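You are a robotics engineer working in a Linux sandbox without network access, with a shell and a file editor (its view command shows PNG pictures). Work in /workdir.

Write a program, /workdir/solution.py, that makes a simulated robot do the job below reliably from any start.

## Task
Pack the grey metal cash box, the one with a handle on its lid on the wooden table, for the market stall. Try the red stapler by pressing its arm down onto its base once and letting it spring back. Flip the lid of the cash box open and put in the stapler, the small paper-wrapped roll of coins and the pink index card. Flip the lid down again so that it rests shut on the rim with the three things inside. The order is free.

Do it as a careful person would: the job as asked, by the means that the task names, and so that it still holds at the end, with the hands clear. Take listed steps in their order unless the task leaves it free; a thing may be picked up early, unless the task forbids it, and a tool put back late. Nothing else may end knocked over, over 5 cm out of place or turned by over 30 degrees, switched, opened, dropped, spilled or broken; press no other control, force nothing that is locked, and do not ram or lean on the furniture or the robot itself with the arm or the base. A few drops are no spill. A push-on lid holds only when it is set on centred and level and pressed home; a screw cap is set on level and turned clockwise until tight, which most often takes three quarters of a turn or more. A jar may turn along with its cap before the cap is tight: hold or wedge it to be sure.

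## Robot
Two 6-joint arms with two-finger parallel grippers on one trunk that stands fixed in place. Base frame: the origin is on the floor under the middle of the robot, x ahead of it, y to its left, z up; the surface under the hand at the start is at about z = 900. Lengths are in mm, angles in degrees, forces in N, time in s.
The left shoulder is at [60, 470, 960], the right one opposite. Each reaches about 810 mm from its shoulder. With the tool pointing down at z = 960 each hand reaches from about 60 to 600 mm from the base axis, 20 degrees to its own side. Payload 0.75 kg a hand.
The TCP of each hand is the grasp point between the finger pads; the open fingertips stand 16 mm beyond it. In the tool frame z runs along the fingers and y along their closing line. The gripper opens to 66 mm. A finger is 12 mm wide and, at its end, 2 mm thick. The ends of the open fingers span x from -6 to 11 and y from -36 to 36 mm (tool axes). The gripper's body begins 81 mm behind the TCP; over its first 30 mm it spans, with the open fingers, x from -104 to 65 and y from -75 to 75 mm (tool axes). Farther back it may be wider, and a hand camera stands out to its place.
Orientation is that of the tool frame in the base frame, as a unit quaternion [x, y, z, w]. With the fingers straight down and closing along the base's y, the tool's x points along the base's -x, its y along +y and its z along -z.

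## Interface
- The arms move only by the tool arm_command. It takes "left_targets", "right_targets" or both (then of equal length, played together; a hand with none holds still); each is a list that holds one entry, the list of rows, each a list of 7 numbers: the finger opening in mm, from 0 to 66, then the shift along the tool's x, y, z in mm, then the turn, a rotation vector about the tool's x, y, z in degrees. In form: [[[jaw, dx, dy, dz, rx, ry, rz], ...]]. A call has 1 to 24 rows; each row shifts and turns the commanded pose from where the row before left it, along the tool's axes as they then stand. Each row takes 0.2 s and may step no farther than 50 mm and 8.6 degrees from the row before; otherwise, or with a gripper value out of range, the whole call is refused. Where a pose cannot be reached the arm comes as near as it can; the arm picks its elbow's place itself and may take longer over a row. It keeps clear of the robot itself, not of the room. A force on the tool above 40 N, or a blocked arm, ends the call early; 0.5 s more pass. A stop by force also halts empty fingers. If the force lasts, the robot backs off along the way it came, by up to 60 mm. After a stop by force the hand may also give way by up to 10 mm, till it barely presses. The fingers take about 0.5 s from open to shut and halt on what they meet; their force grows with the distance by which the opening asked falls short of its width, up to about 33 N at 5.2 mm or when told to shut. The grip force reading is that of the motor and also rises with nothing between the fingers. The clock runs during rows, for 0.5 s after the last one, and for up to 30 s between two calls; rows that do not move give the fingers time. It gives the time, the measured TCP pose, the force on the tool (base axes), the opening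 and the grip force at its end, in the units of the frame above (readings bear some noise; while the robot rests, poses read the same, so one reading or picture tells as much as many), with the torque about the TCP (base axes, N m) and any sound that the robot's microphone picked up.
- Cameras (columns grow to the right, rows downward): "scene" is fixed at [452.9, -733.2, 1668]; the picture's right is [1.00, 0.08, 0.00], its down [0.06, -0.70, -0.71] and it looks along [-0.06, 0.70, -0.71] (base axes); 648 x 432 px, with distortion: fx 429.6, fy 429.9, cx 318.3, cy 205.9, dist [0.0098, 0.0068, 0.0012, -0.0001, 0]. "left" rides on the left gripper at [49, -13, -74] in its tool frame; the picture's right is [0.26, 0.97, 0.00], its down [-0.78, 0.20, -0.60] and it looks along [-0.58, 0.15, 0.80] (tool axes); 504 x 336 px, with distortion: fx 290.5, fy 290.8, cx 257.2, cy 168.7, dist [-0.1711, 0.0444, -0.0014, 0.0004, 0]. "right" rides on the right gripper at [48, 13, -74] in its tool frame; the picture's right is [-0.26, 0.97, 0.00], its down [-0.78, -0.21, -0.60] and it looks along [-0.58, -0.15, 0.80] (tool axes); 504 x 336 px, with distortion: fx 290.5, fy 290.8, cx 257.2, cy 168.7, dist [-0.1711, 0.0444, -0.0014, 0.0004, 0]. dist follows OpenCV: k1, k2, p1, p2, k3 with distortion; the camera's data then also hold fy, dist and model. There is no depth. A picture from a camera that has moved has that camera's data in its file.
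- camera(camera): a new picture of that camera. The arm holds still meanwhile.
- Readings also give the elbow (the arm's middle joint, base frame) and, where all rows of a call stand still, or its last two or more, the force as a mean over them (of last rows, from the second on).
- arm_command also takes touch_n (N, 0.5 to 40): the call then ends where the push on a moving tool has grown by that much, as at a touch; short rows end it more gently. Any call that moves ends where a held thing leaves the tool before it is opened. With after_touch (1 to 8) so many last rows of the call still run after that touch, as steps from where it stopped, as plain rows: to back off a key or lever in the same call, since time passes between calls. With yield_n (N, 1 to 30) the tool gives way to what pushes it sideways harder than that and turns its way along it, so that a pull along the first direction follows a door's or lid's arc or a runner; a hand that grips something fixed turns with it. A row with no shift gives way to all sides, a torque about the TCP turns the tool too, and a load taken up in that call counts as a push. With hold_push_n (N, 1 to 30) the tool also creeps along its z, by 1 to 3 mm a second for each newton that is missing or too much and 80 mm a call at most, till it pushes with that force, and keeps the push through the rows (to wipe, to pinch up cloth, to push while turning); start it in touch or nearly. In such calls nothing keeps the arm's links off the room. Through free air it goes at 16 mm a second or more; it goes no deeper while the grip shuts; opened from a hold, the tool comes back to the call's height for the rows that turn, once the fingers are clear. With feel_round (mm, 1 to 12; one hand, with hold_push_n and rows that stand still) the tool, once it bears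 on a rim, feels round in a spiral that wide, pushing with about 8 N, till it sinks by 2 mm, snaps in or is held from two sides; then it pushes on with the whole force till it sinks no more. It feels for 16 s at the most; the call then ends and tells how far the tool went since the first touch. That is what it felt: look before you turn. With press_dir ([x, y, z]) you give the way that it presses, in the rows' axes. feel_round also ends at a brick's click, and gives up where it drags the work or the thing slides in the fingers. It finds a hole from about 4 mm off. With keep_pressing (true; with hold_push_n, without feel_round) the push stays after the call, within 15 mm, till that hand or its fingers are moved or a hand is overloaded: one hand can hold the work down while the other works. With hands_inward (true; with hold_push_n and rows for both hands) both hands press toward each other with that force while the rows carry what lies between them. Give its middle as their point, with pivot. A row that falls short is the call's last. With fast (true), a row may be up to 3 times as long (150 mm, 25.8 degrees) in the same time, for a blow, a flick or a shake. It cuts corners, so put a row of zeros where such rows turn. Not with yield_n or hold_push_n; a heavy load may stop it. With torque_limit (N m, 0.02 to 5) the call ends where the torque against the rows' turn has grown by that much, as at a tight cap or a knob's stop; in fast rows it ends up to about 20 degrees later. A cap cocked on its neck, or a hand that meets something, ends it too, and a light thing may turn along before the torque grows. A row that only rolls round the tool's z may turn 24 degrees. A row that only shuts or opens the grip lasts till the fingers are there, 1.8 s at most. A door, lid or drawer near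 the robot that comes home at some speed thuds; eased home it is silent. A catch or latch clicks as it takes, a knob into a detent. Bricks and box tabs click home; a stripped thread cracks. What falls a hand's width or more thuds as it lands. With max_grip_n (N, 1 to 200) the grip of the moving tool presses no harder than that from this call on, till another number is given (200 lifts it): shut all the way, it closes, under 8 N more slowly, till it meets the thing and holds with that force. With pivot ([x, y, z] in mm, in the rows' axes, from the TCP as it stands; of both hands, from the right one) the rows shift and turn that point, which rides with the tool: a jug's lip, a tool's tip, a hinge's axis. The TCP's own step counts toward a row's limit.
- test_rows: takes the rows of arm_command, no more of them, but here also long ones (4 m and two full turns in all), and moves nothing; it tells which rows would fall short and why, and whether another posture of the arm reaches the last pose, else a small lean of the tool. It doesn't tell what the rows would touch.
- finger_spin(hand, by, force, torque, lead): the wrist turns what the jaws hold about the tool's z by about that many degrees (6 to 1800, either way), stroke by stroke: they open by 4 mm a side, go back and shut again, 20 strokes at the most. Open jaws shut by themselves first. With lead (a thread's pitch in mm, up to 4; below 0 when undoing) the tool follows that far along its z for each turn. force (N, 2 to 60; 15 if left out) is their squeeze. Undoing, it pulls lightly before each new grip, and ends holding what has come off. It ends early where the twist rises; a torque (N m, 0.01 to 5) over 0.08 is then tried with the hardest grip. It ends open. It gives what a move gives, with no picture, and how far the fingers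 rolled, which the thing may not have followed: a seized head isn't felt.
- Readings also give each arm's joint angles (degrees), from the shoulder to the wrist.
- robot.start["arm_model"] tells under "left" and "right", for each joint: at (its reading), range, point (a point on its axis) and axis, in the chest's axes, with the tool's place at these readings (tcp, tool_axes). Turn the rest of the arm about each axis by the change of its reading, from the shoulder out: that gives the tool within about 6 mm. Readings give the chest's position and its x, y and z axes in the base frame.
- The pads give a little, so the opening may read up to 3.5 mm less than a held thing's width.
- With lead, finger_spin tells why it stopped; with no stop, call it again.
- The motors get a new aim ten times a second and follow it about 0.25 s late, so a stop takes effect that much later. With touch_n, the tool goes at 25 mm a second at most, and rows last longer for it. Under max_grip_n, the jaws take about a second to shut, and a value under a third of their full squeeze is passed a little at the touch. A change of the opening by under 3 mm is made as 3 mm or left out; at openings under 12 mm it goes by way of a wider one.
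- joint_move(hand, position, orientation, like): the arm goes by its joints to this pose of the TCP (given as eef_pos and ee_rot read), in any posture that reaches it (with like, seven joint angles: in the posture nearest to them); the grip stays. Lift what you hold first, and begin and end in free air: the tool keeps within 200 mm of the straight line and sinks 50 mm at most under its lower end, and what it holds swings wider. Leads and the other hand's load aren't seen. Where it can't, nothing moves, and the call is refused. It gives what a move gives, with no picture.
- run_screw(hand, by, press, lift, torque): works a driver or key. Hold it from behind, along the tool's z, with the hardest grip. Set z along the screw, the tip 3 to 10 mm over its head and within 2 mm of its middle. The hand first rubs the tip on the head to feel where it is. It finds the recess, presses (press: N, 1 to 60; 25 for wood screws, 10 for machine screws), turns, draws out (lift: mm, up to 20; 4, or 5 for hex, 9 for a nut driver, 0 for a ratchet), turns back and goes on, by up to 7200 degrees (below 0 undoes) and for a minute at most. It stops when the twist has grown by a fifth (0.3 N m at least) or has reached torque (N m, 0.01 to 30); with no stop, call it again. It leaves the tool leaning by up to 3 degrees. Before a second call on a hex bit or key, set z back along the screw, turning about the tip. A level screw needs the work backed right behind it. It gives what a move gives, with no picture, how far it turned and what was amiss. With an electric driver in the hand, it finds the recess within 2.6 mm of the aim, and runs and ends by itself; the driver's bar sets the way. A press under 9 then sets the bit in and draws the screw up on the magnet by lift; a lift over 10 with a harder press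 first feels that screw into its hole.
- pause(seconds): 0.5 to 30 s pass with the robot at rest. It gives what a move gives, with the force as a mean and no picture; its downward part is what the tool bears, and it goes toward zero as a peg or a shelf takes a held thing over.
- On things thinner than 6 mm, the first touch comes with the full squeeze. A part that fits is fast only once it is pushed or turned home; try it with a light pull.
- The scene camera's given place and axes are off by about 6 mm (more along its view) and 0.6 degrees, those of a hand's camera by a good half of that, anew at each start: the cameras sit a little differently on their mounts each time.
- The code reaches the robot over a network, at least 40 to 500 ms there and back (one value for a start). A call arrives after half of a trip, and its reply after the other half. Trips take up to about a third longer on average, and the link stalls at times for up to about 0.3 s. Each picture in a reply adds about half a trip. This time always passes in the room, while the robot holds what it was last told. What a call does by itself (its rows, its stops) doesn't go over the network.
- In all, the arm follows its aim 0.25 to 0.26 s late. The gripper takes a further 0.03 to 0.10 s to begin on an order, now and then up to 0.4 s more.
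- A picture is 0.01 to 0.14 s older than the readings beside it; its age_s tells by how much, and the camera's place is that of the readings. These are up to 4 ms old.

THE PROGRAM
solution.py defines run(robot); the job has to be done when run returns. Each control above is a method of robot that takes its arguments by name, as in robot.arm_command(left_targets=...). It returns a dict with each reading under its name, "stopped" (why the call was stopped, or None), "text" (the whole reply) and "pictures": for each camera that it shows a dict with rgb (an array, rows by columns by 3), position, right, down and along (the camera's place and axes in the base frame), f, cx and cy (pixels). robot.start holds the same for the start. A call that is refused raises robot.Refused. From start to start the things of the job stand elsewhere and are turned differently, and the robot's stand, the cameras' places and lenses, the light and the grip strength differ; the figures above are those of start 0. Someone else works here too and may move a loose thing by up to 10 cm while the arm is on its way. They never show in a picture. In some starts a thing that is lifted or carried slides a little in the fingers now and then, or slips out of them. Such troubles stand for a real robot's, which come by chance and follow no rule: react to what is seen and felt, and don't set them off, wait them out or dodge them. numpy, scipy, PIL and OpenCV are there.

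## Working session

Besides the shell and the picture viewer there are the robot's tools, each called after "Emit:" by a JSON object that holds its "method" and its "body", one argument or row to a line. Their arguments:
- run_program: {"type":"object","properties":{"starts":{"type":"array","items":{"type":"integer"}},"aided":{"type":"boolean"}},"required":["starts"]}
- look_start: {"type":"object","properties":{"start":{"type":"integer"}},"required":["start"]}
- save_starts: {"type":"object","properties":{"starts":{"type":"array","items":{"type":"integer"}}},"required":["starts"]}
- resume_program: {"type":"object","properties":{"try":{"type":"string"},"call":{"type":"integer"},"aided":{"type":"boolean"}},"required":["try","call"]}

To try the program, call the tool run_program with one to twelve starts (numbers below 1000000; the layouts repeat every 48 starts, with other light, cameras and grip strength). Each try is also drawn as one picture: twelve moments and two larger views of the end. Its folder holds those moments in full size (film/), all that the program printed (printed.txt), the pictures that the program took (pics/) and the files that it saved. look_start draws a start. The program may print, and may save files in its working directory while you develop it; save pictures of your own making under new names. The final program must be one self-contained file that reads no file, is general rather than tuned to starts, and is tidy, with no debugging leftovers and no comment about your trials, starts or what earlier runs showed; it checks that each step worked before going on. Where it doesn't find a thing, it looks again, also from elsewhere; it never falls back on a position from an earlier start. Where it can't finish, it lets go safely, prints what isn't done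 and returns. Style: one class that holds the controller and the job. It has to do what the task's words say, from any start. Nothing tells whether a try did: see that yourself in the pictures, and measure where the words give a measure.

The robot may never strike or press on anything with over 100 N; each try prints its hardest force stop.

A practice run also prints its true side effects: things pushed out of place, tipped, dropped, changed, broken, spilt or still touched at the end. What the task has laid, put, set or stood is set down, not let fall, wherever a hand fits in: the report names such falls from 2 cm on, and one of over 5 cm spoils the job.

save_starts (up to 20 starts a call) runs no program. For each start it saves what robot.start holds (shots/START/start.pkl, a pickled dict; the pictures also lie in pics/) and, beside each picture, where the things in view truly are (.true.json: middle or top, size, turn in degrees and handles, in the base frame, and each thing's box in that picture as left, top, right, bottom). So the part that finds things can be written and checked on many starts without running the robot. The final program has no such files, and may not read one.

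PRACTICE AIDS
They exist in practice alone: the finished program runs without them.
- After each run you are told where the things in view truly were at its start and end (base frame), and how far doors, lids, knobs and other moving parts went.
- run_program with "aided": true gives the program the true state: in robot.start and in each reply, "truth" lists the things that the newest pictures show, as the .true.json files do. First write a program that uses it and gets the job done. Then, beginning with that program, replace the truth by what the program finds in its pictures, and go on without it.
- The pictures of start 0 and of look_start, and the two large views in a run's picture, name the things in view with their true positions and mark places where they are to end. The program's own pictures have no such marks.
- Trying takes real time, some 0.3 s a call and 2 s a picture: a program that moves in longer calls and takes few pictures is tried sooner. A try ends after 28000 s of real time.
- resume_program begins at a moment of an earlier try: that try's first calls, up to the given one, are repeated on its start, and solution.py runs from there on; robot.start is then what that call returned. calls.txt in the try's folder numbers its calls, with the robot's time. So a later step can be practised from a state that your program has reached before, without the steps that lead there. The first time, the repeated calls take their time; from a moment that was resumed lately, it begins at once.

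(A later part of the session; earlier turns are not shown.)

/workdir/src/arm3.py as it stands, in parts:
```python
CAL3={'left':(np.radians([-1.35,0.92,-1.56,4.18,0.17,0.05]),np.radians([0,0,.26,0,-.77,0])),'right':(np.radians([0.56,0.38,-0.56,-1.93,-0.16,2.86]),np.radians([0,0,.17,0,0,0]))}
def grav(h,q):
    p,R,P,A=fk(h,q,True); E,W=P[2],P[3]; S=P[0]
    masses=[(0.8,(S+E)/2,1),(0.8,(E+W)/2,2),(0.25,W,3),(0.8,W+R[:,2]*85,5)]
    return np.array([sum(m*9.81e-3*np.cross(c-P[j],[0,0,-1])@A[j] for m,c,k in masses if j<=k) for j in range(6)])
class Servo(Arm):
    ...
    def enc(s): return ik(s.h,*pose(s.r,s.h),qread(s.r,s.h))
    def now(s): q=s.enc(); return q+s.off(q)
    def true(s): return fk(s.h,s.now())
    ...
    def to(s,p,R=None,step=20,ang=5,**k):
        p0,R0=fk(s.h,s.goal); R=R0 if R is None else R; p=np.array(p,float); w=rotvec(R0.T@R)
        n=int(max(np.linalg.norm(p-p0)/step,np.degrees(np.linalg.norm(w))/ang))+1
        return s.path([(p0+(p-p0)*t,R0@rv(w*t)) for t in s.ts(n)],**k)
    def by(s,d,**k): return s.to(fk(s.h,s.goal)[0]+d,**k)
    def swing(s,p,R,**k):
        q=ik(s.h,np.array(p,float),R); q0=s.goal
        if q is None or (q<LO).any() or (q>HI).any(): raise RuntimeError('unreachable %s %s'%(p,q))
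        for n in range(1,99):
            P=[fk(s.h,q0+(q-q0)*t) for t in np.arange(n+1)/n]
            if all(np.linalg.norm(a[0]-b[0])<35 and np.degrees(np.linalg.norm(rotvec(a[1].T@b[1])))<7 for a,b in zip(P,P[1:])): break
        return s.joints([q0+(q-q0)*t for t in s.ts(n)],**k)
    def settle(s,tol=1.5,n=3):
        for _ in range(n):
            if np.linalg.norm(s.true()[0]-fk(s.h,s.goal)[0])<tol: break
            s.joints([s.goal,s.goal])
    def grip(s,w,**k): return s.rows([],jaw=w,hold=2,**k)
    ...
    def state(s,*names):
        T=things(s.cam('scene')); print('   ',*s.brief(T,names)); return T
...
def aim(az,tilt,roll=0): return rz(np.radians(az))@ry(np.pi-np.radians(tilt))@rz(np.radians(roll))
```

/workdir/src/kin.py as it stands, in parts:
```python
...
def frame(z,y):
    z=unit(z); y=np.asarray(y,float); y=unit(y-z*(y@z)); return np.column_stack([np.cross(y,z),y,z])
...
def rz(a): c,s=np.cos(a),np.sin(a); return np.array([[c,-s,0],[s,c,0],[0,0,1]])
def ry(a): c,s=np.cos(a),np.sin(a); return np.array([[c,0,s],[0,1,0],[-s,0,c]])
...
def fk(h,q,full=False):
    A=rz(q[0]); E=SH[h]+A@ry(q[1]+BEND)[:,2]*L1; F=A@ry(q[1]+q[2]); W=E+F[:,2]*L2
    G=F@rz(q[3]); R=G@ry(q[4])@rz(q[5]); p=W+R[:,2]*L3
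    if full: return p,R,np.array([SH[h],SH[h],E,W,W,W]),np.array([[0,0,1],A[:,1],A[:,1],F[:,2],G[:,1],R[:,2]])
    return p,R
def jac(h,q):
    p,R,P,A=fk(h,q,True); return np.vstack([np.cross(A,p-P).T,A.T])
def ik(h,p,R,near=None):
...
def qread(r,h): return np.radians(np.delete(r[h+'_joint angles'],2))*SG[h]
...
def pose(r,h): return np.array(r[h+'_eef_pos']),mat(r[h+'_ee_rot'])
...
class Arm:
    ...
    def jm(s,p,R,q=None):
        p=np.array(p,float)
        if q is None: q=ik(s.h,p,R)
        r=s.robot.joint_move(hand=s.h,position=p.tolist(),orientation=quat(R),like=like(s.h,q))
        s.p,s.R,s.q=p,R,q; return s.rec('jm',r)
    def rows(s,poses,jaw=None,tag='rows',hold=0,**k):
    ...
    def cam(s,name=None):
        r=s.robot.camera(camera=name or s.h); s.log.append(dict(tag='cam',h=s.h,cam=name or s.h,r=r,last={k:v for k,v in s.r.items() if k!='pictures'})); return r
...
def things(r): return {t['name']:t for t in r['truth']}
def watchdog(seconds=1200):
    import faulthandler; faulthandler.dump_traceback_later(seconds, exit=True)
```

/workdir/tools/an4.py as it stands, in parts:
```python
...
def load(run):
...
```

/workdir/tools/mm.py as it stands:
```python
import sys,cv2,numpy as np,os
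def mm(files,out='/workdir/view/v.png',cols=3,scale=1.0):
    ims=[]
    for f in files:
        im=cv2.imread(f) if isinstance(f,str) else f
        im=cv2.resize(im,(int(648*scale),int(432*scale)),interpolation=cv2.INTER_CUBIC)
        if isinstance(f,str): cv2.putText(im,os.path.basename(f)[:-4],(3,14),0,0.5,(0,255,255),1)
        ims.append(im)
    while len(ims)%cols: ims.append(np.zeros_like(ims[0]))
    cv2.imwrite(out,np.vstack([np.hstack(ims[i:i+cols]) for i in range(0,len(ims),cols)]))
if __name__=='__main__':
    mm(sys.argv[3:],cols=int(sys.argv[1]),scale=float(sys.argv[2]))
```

```bash
cd /workdir && head -52 runs/009_start3/printed.txt | cut -c1-200; ls runs/009_start3/pics runs/009_start3/film
```

```text
free t 5.8 p [ 380.3  148.9 1049.7] e [ 0.3 -1.1 -0.3] F [-7  9 -3] w 66.0 0.0 
1 [ -2  16   5   3 -31  10]
2 [ 19 100  40  39  19  60]
3 [ 67 129  91  42  35 101]
4 [ 68 211 114  87  71 103]
5 [ 87 285 123 130  92 113]
4 [ 91 295 110  92  95 122]
3 [ 64 287 121  79  71  99]
2 [ 63 287 105  28  56 111]
1 [ 37 263  43  15  59  89]
0 [ 16 192  23 -14  12  76]
-1 [-16 150 -41 -25 -10 -11]
-2 [-61  77 -67 -23 -44 -51]
-3 [-65  -8 -88 -72 -95 -41]
-4 [ -66  -44 -140 -114 -113  -46]
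-5 [ -96 -102 -188 -139 -138  -78]
-4 [-104 -111 -197 -128 -141  -78]
-3 [ -96 -114 -190  -91 -116  -76]
-2 [ -75 -108 -152  -62  -68  -53]
-1 [ -54 -106  -83  -21  -67  -39]
0 [-35 -26 -73  13 -39 -20]
    ('stapl', 421.0, 94.0, 916.0, -3.0, 0) ('r arm', -0.0)
above t 30.5 p [ 376.    96.5 1016.9] e [0.  0.5 0.9] F [-13  15  -7] w 12.1 0.1 
 t 30.5 p [ 376.    96.5 1016.9] e [0.  0.5 0.9] F [-13  15  -7] w 12.1 0.1 
near t 32.7 p [377.2  96.2 980.8] e [1.2 0.2 0.8] F [ 1 -3  7] w 12.1 0.0  ('r arm', -0.0)
press t 33.9 p [376.9  96.6 976.2] e [0.9 0.6 1.2] F [ 4 -3  6] w 12.1 0.0  ('r arm', -0.0)
press t 35.2 p [377.1  96.2 971. ] e [1.1 0.2 1. ] F [ 3 -3 10] w 12.4 0.4  ('r arm', -0.0)
press t 36.5 p [376.3  95.8 967.9] e [ 0.3 -0.2  2.9] F [ 4 -4 13] w 12.7 1.3  ('r arm', 1.5)
press t 37.7 p [375.1  95.6 963. ] e [-0.9 -0.4  3. ] F [ 4 -6 18] w 13.0 2.4  ('r arm', 4.1)
press t 39.0 p [374.8  95.8 961.3] e [-1.2 -0.2  6.3] F [ 4 -3 17] w 13.0 2.1  ('r arm', 5.0)
press t 40.3 p [374.4  95.4 959. ] e [-1.6 -0.6  9. ] F [ 3 -4 22] w 13.3 3.1  ('r arm', 6.2)
press t 41.5 p [374.2  95.6 957.3] e [-1.8 -0.4 12.3] F [ 2 -4 23] w 13.3 3.0  ('r arm', 7.2)
press t 42.8 p [373.7  95.2 955. ] e [-2.3 -0.8 15. ] F [-1  0 26] w 13.6 4.1  ('r arm', 8.4)
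press t 44.1 p [373.8  95.1 953.9] e [-2.2 -0.9 18.9] F [-1 -1 30] w 13.9 5.0  ('heard', 'thud') ('r arm', 9.0)
press t 45.3 p [373.9  95.  953.9] e [-2.1 -1.  23.9] F [ 0  0 36] w 13.9 5.2  ('r arm', 9.0)
press t 46.6 p [374.   94.7 953.8] e [-2.  -1.3 28.8] F [-5  4 39] w 14.3 6.5  ('r arm', 9.0)
    ('stapl', 421.0, 94.0, 916.0, -2.0, 0) ('r arm', 9.0)
up t 49.6 p [ 374.6   96.6 1031.7] e [-1.4  0.6  5.7] F [-7  9 -9] w 12.1 0.1  ('r arm', -0.0)
card t 58.3 p [461.5 254.8 926. ] e [ 1.5 -1.2  0. ] F [-17   9  -3] w 60.1 0.0 
down t 60.1 p [459.5 255.3 921.4] e [-0.5 -0.7 -0.6] F [-8  4  0] w 60.1 0.0 
down t 61.4 p [460.2 255.3 919.3] e [ 0.2 -0.7  1.3] F [ 1 -1  7] w 60.1 0.1 
down t 62.6 p [459.4 255.6 915.5] e [-0.6 -0.4  1.5] F [ 2 -2  5] w 60.1 0.1 
down t 63.9 p [459.9 255.3 914.3] e [-0.1 -0.7  4.3] F [ 7 -1 14] w 60.1 0.2 
down t 65.2 p [460.2 255.4 914.2] e [ 0.2 -0.6  8.2] F [ 7 -3 20] w 60.1 0.6 
drag t 67.6 p [425.3 240.2 915.9] e [5.3 0.2 9.9] F [16 -6  4] w 59.5 0.0  ('index', 426.0, 250.0, 901.0, 39.0, 0)
drag t 70.0 p [377.2 220.6 916.2] e [ 5.2  0.6 10.2] F [16 -8  9] w 59.5 0.0  ('index', 383.0, 237.0, 901.0, 28.0, 0)
    ('index', 383.0, 237.0, 901.0, 28.0, 0)
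up t 73.2 p [ 371.5  218.1 1026.9] e [-0.5 -1.9  0.9] F [ 1  0 -9] w 60.1 0.1  ('index', 381.0, 237.0, 901.0, 28.0, 0)
over handle t 87.7 p [ 555.9 -109.6 1012.4] e [0.9 0.4 1.9] F [ 6  4 -6] w 23.6 0.1 
on lid t 89.6 p [ 556.4 -111.2  998.2] e [ 1.4 -1.2 -0.3] F [5 3 8] w 23.6 0.1 
pinch t 91.6 p [ 556.3 -111.1  998. ] e [ 1.3 -1.1 -0.5] F [-2  0  5] w 9.0 27.3  ('x lid', -0.0) ('cash ', 560.0, -80.0, 927.0, -90.0, 0)
lift4 t 93.3 p [ 557.5 -110.8  998.9] e [-2.2  0.3 -5.2] F [-26 -10  -7] w 8.7 27.1  ('x lid', -0.0) ('cash ', 560.0, -80.0, 927.0, -90.0, 0)
runs/009_start3/film:
00_0s.png
01_11s.png
02_22s.png
03_28s.png
04_38s.png
05_47s.png
06_58s.png
07_70s.png
08_77s.png
09_90s.png
10_100s.png
11_104s.png

runs/009_start3/pics:
000_left.json
000_left.png
000_right.json
000_right.png
000_scene.json
000_scene.png
029_scene.json
029_scene.png
031_left.json
031_left.png
047_scene.json
047_scene.png
056_left.json
056_left.png
066_scene.json
066_scene.png
078_right.json
078_right.png
080_right.json
080_right.png
087_scene.json
087_scene.png
089_scene.json
089_scene.png
```

View /workdir/runs/009_start3/film.png

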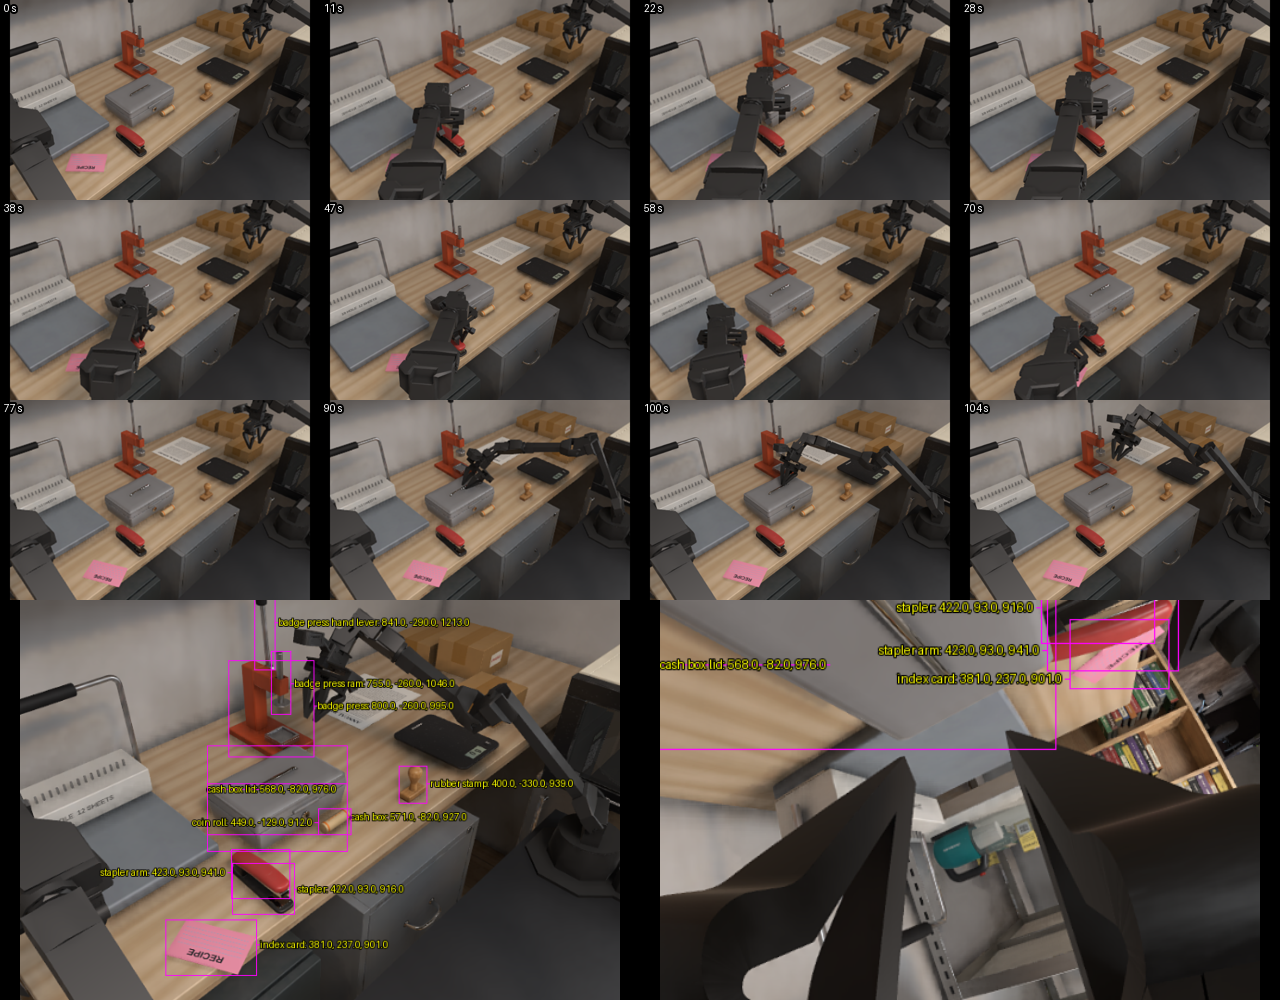

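```bash
cd /workdir && cat > tools/an5.py <<'EOF'
exec(open('/workdir/src/kin.py').read()); exec(open('/workdir/src/arm3.py').read())
import sys
log=pickle.load(open(f'/workdir/runs/{sys.argv[1]}/log.pkl','rb'))
X=[];Y=[];rows=[]
for e in log:
    if e['tag']=='cam' or e['r']['stopped']: continue
    h=e['h'];r=e['r'];q=ik(h,*pose(r,h),qread(r,h)); c=ik(h,e['p'],e['R'],q)
    if c is None: continue
    J=jac(h,q); J[:3]/=1000; tau=J.T@np.r_[r[h+'_ft_force'],r[h+'_torque']]
    rows.append((h,r['time'],np.degrees(q),np.degrees(q-c),tau,grav(h,q)))
D=np.array([r[3] for r in rows if r[1]<96]);T=np.array([r[4] for r in rows if r[1]<96])
np.set_printoptions(precision=2)
for j in range(6):
    a=np.polyfit(np.radians(D[:,j]),T[:,j],1); print(j,a,np.std(T[:,j]-np.polyval(a,np.radians(D[:,j]))))
for r in rows[-14:]: print(r[0][0],r[1],r[2].round(),r[3],r[4],r[5][1:5])
print(log[-1]['r']['text'])
EOF
python3 tools/an5.py 009_start3; python3 tools/mm.py 2 1 runs/009_start3/pics/078_right.png runs/009_start3/pics/080_right.png runs/009_start3/pics/031_left.png runs/009_start3/pics/056_left.png
```

```text
0 [151.     0.03] 1.101805328494928
1 [201.73  -4.2 ] 3.0004289920030023
2 [368.45  -2.47] 1.9851325412698364
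3 [32.93 -0.03] 0.3408018523362517
4 [-9.98  0.09] 2.1138645864264194
5 [ 6.9 -0. ] 0.03898756531662305
l 73.2 [-38.   7.  86.  -4.  86.  51.] [-0.25  2.53  0.33  0.29  0.16 -0.45] [ 0.09  3.26  2.13  0.1  -0.55  0.02] [6.41 4.26 0.05 0.01]
l 77.1 [  1. -21.  91.  -4. 109.   0.] [-0.13  1.1   0.17  0.02 -0.28  0.36] [-0.03 -0.04 -4.21 -0.24 -2.85  0.05] [2.91 4.03 0.04 0.01]
r 81.8 [ 26.  28.  59.  39.  59. -71.] [-0.25  0.27  1.03 -0.15  0.2  -0.17] [ 1.37  0.63  3.98 -0.6   3.59 -0.02] [ 8.93  4.62 -0.36  0.29]
r 83.9 [ 26.  29.  69.  43.  51. -79.] [ 0.06  0.48 -0.32 -0.47  0.6   0.04] [-0.54 -3.33 -2.94  0.57 -0.73 -0.03] [ 8.99  4.58 -0.35  0.23]
r 85.2 [ 26.  29.  69.  44.  51. -79.] [ 0.33  2.48 -0.12 -0.51  0.24  0.03] [-2.1   0.96 -3.35  0.32 -3.   -0.02] [ 8.99  4.58 -0.35  0.22]
r 86.4 [ 26.  29.  69.  44.  51. -79.] [ 0.27  2.54  0.05 -0.27  0.13  0.12] [-2.64  0.24 -5.25  0.57 -4.11 -0.05] [ 8.98  4.58 -0.35  0.22]
r 87.7 [ 26.  29.  69.  44.  51. -79.] [ 0.27  2.5   0.79 -0.28  0.19  0.23] [-0.3   3.98  1.11 -0.5  -0.74 -0.05] [ 8.97  4.59 -0.35  0.23]
r 89.6 [ 26.  30.  71.  45.  49. -81.] [ 0.07  0.41 -0.03 -0.03  0.1   0.03] [-0.31 -4.04 -3.84  0.83 -1.03 -0.01] [ 8.99  4.56 -0.35  0.21]
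r 91.6 [ 26.  30.  71.  45.  49. -81.] [ 0.15  0.35  0.07 -0.21 -0.09 -0.35] [ 0.49 -3.07 -1.8   0.42 -0.18 -0.15] [ 8.99  4.56 -0.35  0.21]
r 93.3 [ 25.  32.  66.  43.  55. -76.] [ 0.46  0.47  1.42 -0.12 -0.3  -0.99] [ 4.18  2.67  7.37 -0.92  5.22 -0.09] [ 9.2   4.55 -0.37  0.2 ]
r 94.6 [ 25.  35.  59.  42.  62. -71.] [ 0.64  0.99  1.21 -0.73  0.14 -0.51] [ 4.34  4.67  8.67 -1.23  5.97 -0.11] [ 9.45  4.54 -0.39  0.19]
r 95.9 [ 24.  39.  52.  41.  68. -66.] [ 0.64  1.18  1.54 -0.72 -0.05 -0.5 ] [ 6.1   6.56  9.87 -1.21  6.93 -0.07] [ 9.7   4.51 -0.41  0.18]
r 101.3 [ 23.  49.  32.  40.  83. -55.] [ 0.78  1.03  3.01 -1.96  0.24 -0.71] [ 2.96  3.72  5.32 -0.51  5.08  0.02] [10.26  4.38 -0.42  0.16]
r 104.3 [ 18.  45.  18.  42.  99. -47.] [ 1.36  0.44  2.71 -2.16  0.22 -0.64] [2.38 0.74 2.09 0.21 3.59 0.01] [ 9.57  3.95 -0.4   0.23]
time: 104.3
left_eef_pos: [295.1, 461.3, 1162.8]
left_ee_rot: [0.002, 0.999, -0.035, 0.007]
left_ft_force: [-1.8, -0.6, -2.7]
left_torque: [0.01, 0.03, 0.03]
left_grip_width: 66.0
left_grasp_force: 0.1
left_joint angles: [-1.3, -20.7, 0.0, 91.2, 4.2, 108.8, -0.2]
left_elbow: [10.3, 469.0, 1262.1]
right_eef_pos: [550.9, -167.5, 1118.9]
right_ee_rot: [-0.591, 0.716, 0.297, 0.225]
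right_ft_force: [-17.8, -5.6, -7.1]
right_torque: [0.11, -0.26, -0.26]
right_grip_width: 29.8
right_grasp_force: 0.1
right_joint angles: [18.4, 45.3, 0.0, 18.2, 42.2, 98.9, -47.2]
right_elbow: [302.0, -390.1, 1128.8]
right joints allow a turn about the tool's z of: [220.0, -130.0]
chest position: [-0.1, -0.0, 960.1]
chest axes: [[1.0, 0.0, 0.0], [0.0, 1.0, 0.0], [0.0, 0.0, 1.0]]
stops so far: 2, the hardest at 40 N
```

View /workdir/view/v.png

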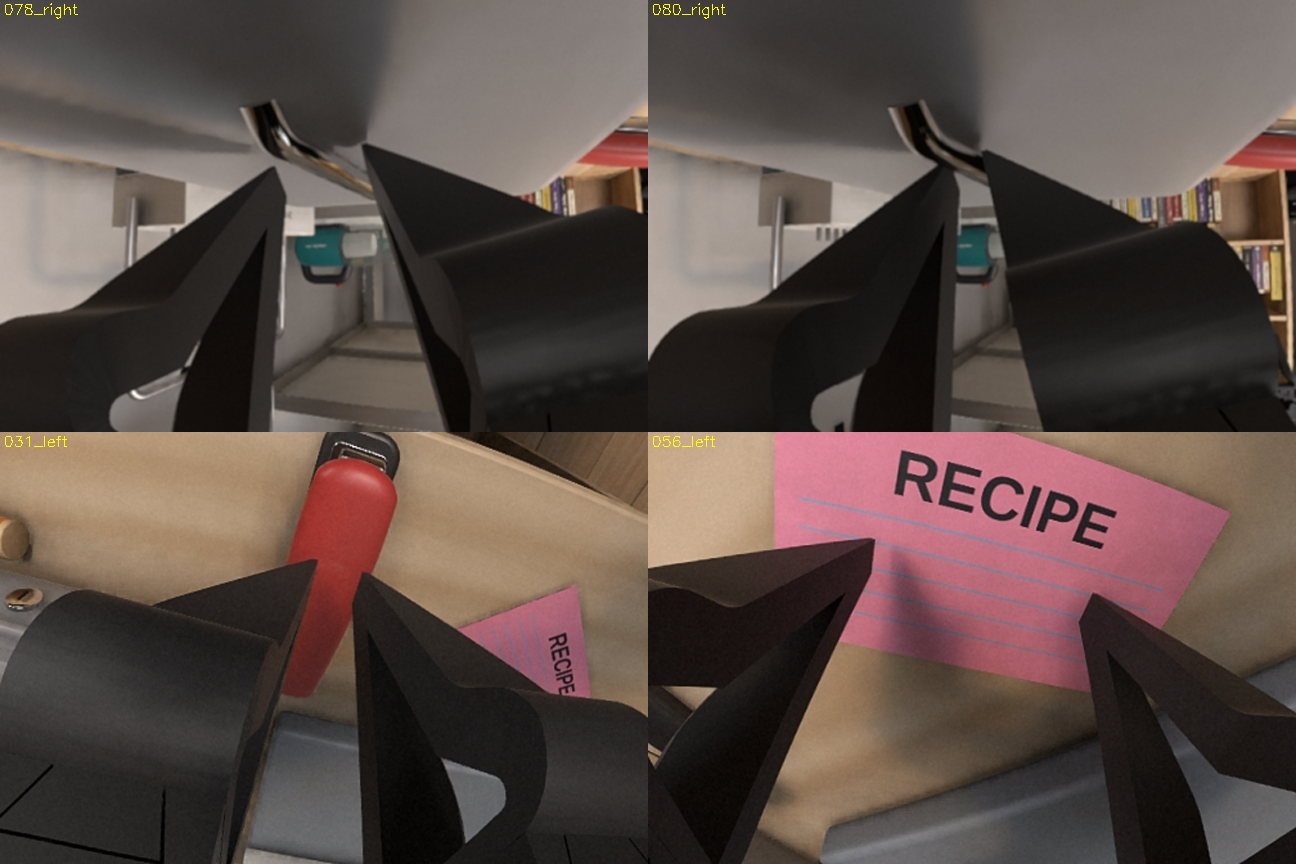

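```bash
cd /workdir && grep -n "" runs/009_start3/calls.txt | sed -n '74,86p' | cut -c1-150; cat > exp/e6.py <<'EOF'
def run(robot):
    watchdog(900)
    log=[]; A=Arm(robot,'right',log); A.jaw=0; A.cam('scene'); p0=A.p.copy(); q0=qread(A.r,'right')
    def say(tag):
        T=things(A.r); r=A.r
        print(tag,pose(r,'right')[0]-p0,'F',r['right_ft_force'],'dq',np.degrees(qread(r,'right')-ik('right',A.p,A.R,q0)),r['right_grip_width'],r.get('heard',''),'lid',T['cash box lid']['now'],T['cash box']['centre'],T['cash box']['tilt'],(r['stopped'] or '')[:60])
    for i in range(14):
        A.rows([(A.p+[.5,0,5],A.R)]); say(i)
        if A.r['stopped']: break
    A.rows([],jaw=30,hold=3); say('open')
    A.rows([],hold=3); say('wait')
EOF
cat src/kin.py src/arm3.py exp/e6.py > solution.py
```

```text
74:74 104.3 s arm_command
```

```bash
cd /workdir && tail -12 runs/009_start3/calls.txt
```

```text
63 89.9 s camera
64 91.6 s arm_command
65 91.9 s camera
66 93.3 s arm_command
67 94.6 s arm_command
68 95.9 s arm_command
69 97.6 s arm_command
70 99.3 s arm_command
71 99.7 s camera
72 101.3 s arm_command
73 101.6 s camera
74 104.3 s arm_command
```

Emit:
{"method": "resume_program", "body": {
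  "try": "009_start3",
  "call": 64,
  "aided": true
}}

```text
start 3: the program ran to its end; ended at 101 s after 8 calls; force stops 0; side effects: none; picture: runs/010_start3/film.png
truly, at the start (base frame, mm): stapler arm middle [422.0, 94.0, 941.0], turned to -0.0 degrees (shut 0.0, open 9.0); cash box lid middle [558.0, -80.0, 976.0], turned to -0.0 degrees (shut 0.0, open 105.0); stapler middle [421.0, 94.0, 916.0], turned -3.0 degrees; cash box middle [560.0, -80.0, 926.0], turned -90.0 degrees; coin roll middle [449.0, -129.0, 912.0], turned -90.0 degrees; index card middle [460.0, 256.0, 901.0], turned 44.0 degrees; rubber stamp middle [400.0, -330.0, 939.0], turned 90.0 degrees; postal scale tare button middle [384.0, -615.0, 919.0], slid to -0.0 (shut 0.0, open 2.0); postal scale middle [470.0, -560.0, 909.0], turned -90.0 degrees; microwave door middle [56.0, -658.0, 1001.0], turned to 0.0 degrees (shut 0.0, open 100.0); outgoing parcel middle [500.0, -800.0, 934.0], turned 90.0 degrees
truly, at the end (base frame, mm): stapler arm middle [423.0, 93.0, 941.0], turned to -0.0 degrees (shut 0.0, open 9.0); cash box lid middle [558.0, -81.0, 976.0], turned to -0.0 degrees (shut 0.0, open 105.0); stapler middle [422.0, 93.0, 916.0], turned -2.0 degrees; cash box middle [561.0, -81.0, 927.0], turned -90.0 degrees; coin roll middle [449.0, -129.0, 912.0], turned -90.0 degrees; index card middle [381.0, 237.0, 901.0], turned 28.0 degrees; badge press ram middle [755.0, -260.0, 1046.0], slid to -0.0 (shut 0.0, open 75.0); rubber stamp middle [400.0, -330.0, 939.0], turned 90.0 degrees; badge press middle [800.0, -260.0, 995.0], turned -90.0 degrees; badge press hand lever middle [841.0, -290.0, 1213.0], turned to -0.0 degrees (shut 0.0, open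 85.0); binding punch middle [725.0, 250.0, 942.0], turned -90.0 degrees
truly, parts that move: stapler arm turns from 0 (shut) to 9 (open) degrees: -0 at the start, -0 to 9 on the way, -0 at the end; cash box lid turns from 0 (shut) to 105 (open) degrees: -0 at the start, -0 to 0.1 on the way, -0 at the end; postal scale tare button slides from 0 (shut) to 2 (open) mm: -0 at the start, -0 to -0 on the way, -0 at the end; microwave door turns from 0 (shut) to 100 (open) degrees: 0 at the start, 0 to 0 on the way, 0 at the end; binding punch punch lever turns from 0 (shut) to 70 (open) degrees: -0 at the start, -0 to -0 on the way, -0 at the end; safe one key slides from 0 (shut) to 2 (open) mm: -0 at the start, -0 to -0 on the way, -0 at the end; safe two key slides from 0 (shut) to 2 (open) mm: -0 at the start, -0 to -0 on the way, -0 at the end; safe three key slides from 0 (shut) to 2 (open) mm: -0 at the start, -0 to -0 on the way, -0 at the end
0 [-0.2 -0.1  0.1] F [-12.2, -3.9, -2.7] dq [-0.   0.2  0.7  0.5 -0.3 -0.8] 9.0  lid -0.0 [560.0, -80.0, 927.0] 0 
1 [-1.  -0.7  0.1] F [-19.1, -6.6, -6.9] dq [-0.   0.4  0.8  0.3 -0.1 -0.7] 8.7  lid -0.0 [559.0, -81.0, 927.0] 0 
2 [-1.3 -0.9  0.2] F [-22.3, -8.0, -9.4] dq [ 0.   0.8  0.9 -0.1  0.2 -0.5] 8.7  lid 0.0 [559.0, -81.0, 927.0] 0 
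3 [-1.4 -0.9  1. ] F [-23.9, -10.0, -10.8] dq [ 0.   1.   1.1 -0.1  0.2 -0.5] 8.7  lid 0.1 [559.0, -81.0, 927.0] 0 
STOP rows stopped in row 1 (right hand): the held thing left the tool; the commanded pose is now the measured one
4 [ 0.3 -0.6  8.6] F [-3.2, -0.2, -2.4] dq [-0.   1.   0.8  0.1  0.3 -0. ] 0.0  lid -0.0 [561.0, -81.0, 927.0] 0 stopped in row 1 (right hand): the held thing left the tool;
open [-0.4 -0.5  8.7] F [-5.2, -0.9, -2.5] dq [-0.   1.   0.8  0.2  0.4 -0. ] 30.1  lid -0.0 [561.0, -81.0, 927.0] 0 
wait [-0.4 -0.5  8.7] F [-5.2, -1.5, -1.7] dq [-0.   1.   0.8  0.3  0.4 -0. ] 30.1  lid -0.0 [561.0, -81.0, 927.0] 0
```

```bash
cd /workdir && sed -n 52,60p runs/009_start3/calls.txt; cat > exp/e7.py <<'EOF'
def run(robot):
    watchdog(1500)
    log=[]; L=('cash box lid','cash box')
    try:
        A=Servo(robot,'right',log,CAL3['right']); A.cam('scene')
        R=frame([0,.707,-.707],[-1,0,0]); g=np.array([560,-112,982.+18.5]); piv=np.array([646,0,954.])
        A.swing(g+[0,-20,50],R,jaw=20); A.to(g+[0,0,10]); A.settle(); A.say('over handle')
        A.to(g-[0,0,5],learn=False,step=5); A.say('on lid'); A.grip(0); A.say('pinch',*L); A.cam(); p0=A.true()[0]
        for i in range(1,7):
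            A.to(p0+[1.2*i,0,4*i],learn=False); A.say('lift',*L); print(np.degrees(A.enc()-A.c))
            if A.r['stopped']: break
        A.grip(25); A.say('let go',*L); A.rows([],hold=3); A.say('wait',*L)
        A.by([-20,-40,60]); A.jm(*fk('right',A.enc())); A.goal=A.now()
        T=A.state(*L); piv=np.array(T['cash box lid']['pivot'],float); piv[1]-=22; yaw=T['cash box']['yaw']+90
        def hook(th,rad,up,el,az=15,jaw=50):
            R=aim(az+yaw,90-el,-90); tip=piv+rz(np.radians(yaw))@ry(np.radians(th))@[-rad,0,up]
            s=np.sign(R[2,1]); return tip-16*R[:,2]+s*R[:,1]*jaw/2,R
        A.swing(*hook(0,240,60,30),jaw=50); A.to(*hook(0,190,-6,25)); A.settle(); A.say('front',*L); A.cam()
        A.to(*hook(0,171,-6,25),step=5,learn=False); A.say('wall',*L); A.cam()
        for th,rad in ((2,171),(4,171),(6,171),(9,171),(12,165),(16,158),(25,158)):
            A.to(*hook(th,rad,-3,25),learn=False); A.say('up%d'%th,*L); print(np.degrees(A.enc()-A.c))
        A.cam()
        A.to(*hook(18,158,-3,25),learn=False); A.say('back',*L)
        for th in (30,40,50,60,70,76,82,88,94):
            A.to(*hook(th,158,-3,25-th/6,az=15+th/6),learn=False); A.say('up%d'%th,*L)
        A.by([-80,-30,0]); A.say('out',*L); A.cam(); A.cam('scene')
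    finally:
        pickle.dump(log,open('log.pkl','wb'))
EOF
cat src/kin.py src/arm3.py exp/e7.py > solution.py; python3 -c "
exec(open('solution.py').read())
piv=np.array([646,-102,954.]);yaw=0
def hook(th,rad,up,el,az=15,jaw=50):
    R=aim(az+yaw,90-el,-90); tip=piv+rz(np.radians(yaw))@ry(np.radians(th))@[-rad,0,up]
    s=np.sign(R[2,1]); return tip-16*R[:,2]+s*R[:,1]*jaw/2,R
for a in ((0,240,60,30),(0,190,-6,25),(25,158,-3,25),(60,158,-3,15,25),(94,158,-3,9,30)): print(hook(*a)[0],np.degrees(ik('right',*hook(*a))))
print(np.degrees(ik('right',np.array([567,-112,1024.]),frame([0,.707,-.707],[-1,0,0]))))
"
```

```text
52 67.6 s arm_command
53 70.0 s arm_command
54 70.4 s camera
55 73.2 s arm_command
56 77.1 s arm_command
57 81.8 s arm_command
58 83.9 s arm_command
59 85.2 s arm_command
60 86.4 s arm_command
[ 404.7 -102.4 1043.7] [ 61.2   5.6 105.7 -68.4  42.2  -0.6]
[ 452.2 -103.   977.4] [ 55.8  15.9 108.7 -94.   36.4  25. ]
[ 497.7 -103.  1047.5] [ 50.6  14.4  95.8 -75.   33.1  -1. ]
[ 556.3 -105.8 1117.6] [ 41.3  14.9  87.6 -79.3  16.   -6.8]
[ 643.7 -107.9 1139. ] [ 32.5  27.4  68.1 -35.3   4.3 -54.4]
[ 23.2  44.6  39.   41.5  78.7 -68.7]
```

```bash
cd /workdir && sed -i 's/A.to(\*hook(th,158,-3,25-th\/6,az=15+th\/6),learn=False)/A.to(*hook(th,158,-3,25),learn=False)/' exp/e7.py && cat src/kin.py src/arm3.py exp/e7.py > solution.py && grep -n "up%d" solution.py
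```

```text
175:            A.to(*hook(th,rad,-3,25),learn=False); A.say('up%d'%th,*L); print(np.degrees(A.enc()-A.c))
179:            A.to(*hook(th,158,-3,25),learn=False); A.say('up%d'%th,*L)
```

Emit:
{"method": "resume_program", "body": {
  "try": "009_start3",
  "call": 56,
  "aided": true
}}

```text
start 3: the program ran to its end; ended at 143 s after 45 calls; force stops 1, the hardest at 40 N; side effects: none; picture: runs/011_start3/film.png
truly, at the start (base frame, mm): stapler arm middle [422.0, 94.0, 941.0], turned to -0.0 degrees (shut 0.0, open 9.0); cash box lid middle [558.0, -80.0, 976.0], turned to -0.0 degrees (shut 0.0, open 105.0); stapler middle [421.0, 94.0, 916.0], turned -3.0 degrees; cash box middle [560.0, -80.0, 926.0], turned -90.0 degrees; coin roll middle [449.0, -129.0, 912.0], turned -90.0 degrees; index card middle [460.0, 256.0, 901.0], turned 44.0 degrees; rubber stamp middle [400.0, -330.0, 939.0], turned 90.0 degrees; postal scale tare button middle [384.0, -615.0, 919.0], slid to -0.0 (shut 0.0, open 2.0); postal scale middle [470.0, -560.0, 909.0], turned -90.0 degrees; microwave door middle [56.0, -658.0, 1001.0], turned to 0.0 degrees (shut 0.0, open 100.0); outgoing parcel middle [500.0, -800.0, 934.0], turned 90.0 degrees
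truly, at the end (base frame, mm): stapler arm middle [423.0, 93.0, 941.0], turned to -0.0 degrees (shut 0.0, open 9.0); cash box lid middle [694.0, -78.0, 1034.0], turned to 105.0 degrees (shut 0.0, open 105.0); stapler middle [422.0, 93.0, 916.0], turned -2.0 degrees; cash box middle [564.0, -79.0, 927.0], turned -90.0 degrees; coin roll middle [449.0, -129.0, 912.0], turned -90.0 degrees; index card middle [381.0, 237.0, 901.0], turned 28.0 degrees; badge press ram middle [755.0, -260.0, 1046.0], slid to -0.0 (shut 0.0, open 75.0); badge press hand lever middle [841.0, -290.0, 1213.0], turned to -0.0 degrees (shut 0.0, open 85.0); badge press middle [800.0, -260.0, 995.0], turned -90.0 degrees; rubber stamp middle [400.0, -330.0, 939.0], turned 90.0 degrees
truly, parts that move: stapler arm turns from 0 (shut) to 9 (open) degrees: -0 at the start, -0 to 9 on the way, -0 at the end; cash box lid turns from 0 (shut) to 105 (open) degrees: -0 at the start, -0 to 105 on the way, 105 at the end; postal scale tare button slides from 0 (shut) to 2 (open) mm: -0 at the start, -0 to -0 on the way, -0 at the end; microwave door turns from 0 (shut) to 100 (open) degrees: 0 at the start, 0 to 0 on the way, 0 at the end; binding punch punch lever turns from 0 (shut) to 70 (open) degrees: -0 at the start, -0 to -0 on the way, -0 at the end; safe one key slides from 0 (shut) to 2 (open) mm: -0 at the start, -0 to -0 on the way, -0 at the end; safe two key slides from 0 (shut) to 2 (open) mm: -0 at the start, -0 to -0 on the way, -0 at the end; safe three key slides from 0 (shut) to 2 (open) mm: -0 at the start, -0 to -0 on the way, -0 at the end
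0, 0)
[ 0.5  2.5  0.9  1.1  0.2 -0.5]
up16 t 122.8 p [ 489.6 -104.7 1019.4] e [-3.   0.  -5.7] F [-12 -10  -1] w 50.2 1.2  ('stops so far', '1, the hardest at 40 N') ('x lid', 14.5) ('cash ', 564.0, -79.0, 927.0, -90.0, 0)
[ 0.5  0.4  1.4 -0.8  0.1  1.5]
up25 t 124.4 p [ 500.5 -104.5 1042.7] e [-0.3  0.2 -5.8] F [ -2  -2 -11] w 50.2 0.7  ('stops so far', '1, the hardest at 40 N') ('x lid', 23.3) ('cash ', 564.0, -79.0, 927.0, -90.0, 0)
[ 0.3  2.8  0.7  0.4  0.3 -0.1]
back t 126.2 p [ 494.5 -103.9 1028.6] e [ 0.4  0.8 -1.8] F [3 3 4] w 50.2 0.5  ('stops so far', '1, the hardest at 40 N') ('x lid', 18.1) ('cash ', 564.0, -79.0, 927.0, -90.0, 0)
up30 t 127.9 p [ 506.5 -104.9 1054.7] e [-0.4 -0.4 -6.1] F [ -2  -1 -11] w 50.2 1.1  ('stops so far', '1, the hardest at 40 N') ('x lid', 28.0) ('cash ', 564.0, -79.0, 927.0, -90.0, 0)
up40 t 129.5 p [ 521.5 -105.  1077.5] e [-0.8 -0.8 -6.2] F [-13 -13  -7] w 50.2 0.8  ('stops so far', '1, the hardest at 40 N') ('x lid', 37.4) ('cash ', 564.0, -79.0, 927.0, -90.0, 0)
up50 t 131.2 p [ 541.9 -104.9 1099.3] e [ 0.5 -1.  -4.2] F [-14 -12  -7] w 50.2 1.0  ('stops so far', '1, the hardest at 40 N') ('x lid', 47.6) ('cash ', 564.0, -79.0, 927.0, -90.0, 0)
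up60 t 132.9 p [ 563.8 -104.5 1115.2] e [ 0.2 -1.  -4.6] F [-16 -14  -8] w 49.9 0.8  ('stops so far', '1, the hardest at 40 N') ('x lid', 56.8) ('cash ', 564.0, -79.0, 927.0, -90.0, 0)
up70 t 134.7 p [ 588.4 -104.2 1128.1] e [ 0.  -1.1 -3.7] F [-16 -15  -8] w 49.9 0.7  ('stops so far', '1, the hardest at 40 N') ('x lid', 66.1) ('cash ', 564.0, -79.0, 927.0, -90.0, 0)
up76 t 136.0 p [ 603.9 -103.5 1133.7] e [-0.2 -0.7 -3.3] F [-18 -15 -10] w 49.9 0.3  ('stops so far', '1, the hardest at 40 N') ('x lid', 71.9) ('cash ', 564.0, -79.0, 927.0, -90.0, 0)
up82 t 137.2 p [ 620.2 -103.  1138.1] e [-0.  -0.5 -2.4] F [-20 -16 -10] w 49.9 0.6  ('stops so far', '1, the hardest at 40 N') ('x lid', 77.8) ('cash ', 564.0, -79.0, 927.0, -90.0, 0)
up88 t 138.5 p [ 636.8 -102.2 1140.1] e [ 0.1  0.1 -2.1] F [-22 -18 -11] w 49.9 0.1  ('stops so far', '1, the hardest at 40 N') ('x lid', 105.0) ('cash ', 565.0, -79.0, 929.0, -90.0, 2)
up94 t 139.8 p [ 653.4 -102.5 1139.5] e [ 0.1 -0.5 -2.7] F [-24 -19 -13] w 49.9 0.0  ('stops so far', '1, the hardest at 40 N') ('x lid', 105.0) ('cash ', 564.0, -79.0, 927.0, -90.0, 0)
out t 142.0 p [ 574.2 -132.7 1143.1] e [ 1.  -0.8  0.9] F [17 14  6] w 49.9 0.1  ('stops so far', '1, the hardest at 40 N') ('x lid', 105.0) ('cash ', 564.0, -79.0, 927.0, -90.0, 0)
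```

```bash
cd /workdir && head -32 runs/011_start3/printed.txt | sed "s/('stops so far[^)]*)//" | cut -c1-190; ls runs/011_start3/pics | grep png; tail -8 runs/011_start3/calls.txt
```

```text
over handle t 89.1 p [ 560.4 -110.9 1010.7] e [0.4 1.1 0.2] F [-26 -13  -6] w 20.5 0.2 
on lid t 91.0 p [ 561.6 -111.3  996.2] e [1.6 0.7 0.7] F [22  6 13] w 20.8 0.1 
pinch t 92.5 p [ 560.9 -110.5  996.1] e [0.9 1.5 0.6] F [12  3 10] w 7.8 26.9  ('x lid', -0.0) ('cash ', 561.0, -80.0, 927.0, -90.0, 0)
lift t 94.2 p [ 560.9 -110.4  996.2] e [-1.3  0.2 -3.8] F [-29 -12  -9] w 7.8 27.4  ('x lid', -0.0) ('cash ', 561.0, -80.0, 927.0, -90.0, 0)
[-0.1  0.4  1.5  0.  -0.4 -0.4]
lift t 95.5 p [ 561.5 -110.2  996.3] e [-1.9  0.3 -7.8] F [-33 -14 -12] w 7.8 27.6  ('x lid', 0.0) ('cash ', 562.0, -80.0, 927.0, -90.0, 0)
[ 0.   1.1  0.8 -0.5  0.3 -0.1]
lift t 96.8 p [ 562.3 -110.1  996.6] e [ -2.3   0.4 -11.5] F [-34 -15 -14] w 7.8 27.2  ('x lid', 0.1) ('cash ', 562.0, -80.0, 927.0, -90.0, 0)
[ 0.1  1.2  1.2 -0.6  0.1 -0.1]
STOP rows stopped in row 2 (right hand): the force on the tool passed its limit at 40 N (the readings are from after the stop); the commanded pose is now the measured one
lift t 98.4 p [ 563.4 -110.   996.5] e [ -2.3   0.5 -15.6] F [ 0 -1 -2] w 7.8 26.8 stopped in row 2 (right hand): the force on the tool passed its limit at 40 N (t  ('stopped in row 2 (right
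[ 0.1  1.4  1.4 -0.8 -0.  -0.2]
let go t 99.8 p [ 563.3 -109.9  996.6] e [ -2.5   0.6 -15.5] F [-10  -4  -2] w 24.5 0.1   ('x lid', -0.0) ('cash ', 563.0, -80.0, 927.0, -89.0, 0)
wait t 101.3 p [ 563.3 -109.9  996.6] e [ -2.5   0.6 -15.5] F [-9 -5 -2] w 24.5 0.0   ('x lid', -0.0) ('cash ', 563.0, -80.0, 927.0, -89.0, 0)
    ('x lid', -0.0) ('cash ', 563.0, -80.0, 927.0, -89.0, 0)
front t 111.8 p [ 456.1 -105.8  977.9] e [ 0.8 -0.4 -0.6] F [-4 -3  4] w 49.9 0.1   ('x lid', -0.0) ('cash ', 563.0, -80.0, 927.0, -89.0, 0)
wall t 114.5 p [ 473.6 -104.7  980.2] e [-0.6  0.4  1.8] F [-16 -15   1] w 50.2 1.1   ('x lid', -0.0) ('cash ', 564.0, -79.0, 927.0, -90.0, 0)
up2 t 116.2 p [ 473.  -108.1  981.4] e [-1.2 -3.1 -6. ] F [ -2   0 -12] w 50.2 1.1   ('x lid', 0.0) ('cash ', 564.0, -79.0, 927.0, -90.0, 0)
[ 0.2  2.4  1.3 -0.1  0.   0.3]
up4 t 117.5 p [ 473.5 -108.2  982. ] e [ -0.9  -3.1 -11.3] F [  0   1 -14] w 50.5 1.4   ('x lid', 0.1) ('cash ', 564.0, -79.0, 927.0, -90.0, 0)
[0.2 3.  1.3 0.1 0.1 0.3]
up6 t 119.0 p [ 474.  -108.1  993.3] e [-0.9 -3.1 -6. ] F [ -4  -2 -11] w 50.5 1.6   ('x lid', 3.9) ('cash ', 564.0, -79.0, 927.0, -90.0, 0)
[ 0.2  2.5  1.1  0.5  0.2 -0.2]
up9 t 120.2 p [ 475.1 -107.2 1002.2] e [-0.8 -2.1 -6. ] F [ -2  -3 -12] w 50.2 1.7   ('x lid', 6.9) ('cash ', 564.0, -79.0, 927.0, -90.0, 0)
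[ 0.2  2.5  0.9  1.2 -0.  -0.8]
up12 t 121.5 p [ 480.6 -104.9 1010.3] e [-2.6  0.  -5.5] F [ -5   0 -10] w 50.2 0.9   ('x lid', 10.4) ('cash ', 564.0, -79.0, 927.0, -90.0, 0)
[ 0.5  2.5  0.9  1.1  0.2 -0.5]
up16 t 122.8 p [ 489.6 -104.7 1019.4] e [-3.   0.  -5.7] F [-12 -10  -1] w 50.2 1.2   ('x lid', 14.5) ('cash ', 564.0, -79.0, 927.0, -90.0, 0)
[ 0.5  0.4  1.4 -0.8  0.1  1.5]
up25 t 124.4 p [ 500.5 -104.5 1042.7] e [-0.3  0.2 -5.8] F [ -2  -2 -11] w 50.2 0.7   ('x lid', 23.3) ('cash ', 564.0, -79.0, 927.0, -90.0, 0)
[ 0.3  2.8  0.7  0.4  0.3 -0.1]
back t 126.2 p [ 494.5 -103.9 1028.6] e [ 0.4  0.8 -1.8] F [3 3 4] w 50.2 0.5   ('x lid', 18.1) ('cash ', 564.0, -79.0, 927.0, -90.0, 0)
072_scene.png
082_right.png
093_scene.png
097_right.png
099_right.png
108_right.png
123_right.png
124_scene.png
94 134.7 s arm_command
95 136.0 s arm_command
96 137.2 s arm_command
97 138.5 s arm_command
98 139.8 s arm_command
99 142.0 s arm_command
100 142.4 s camera
101 142.9 s camera
```

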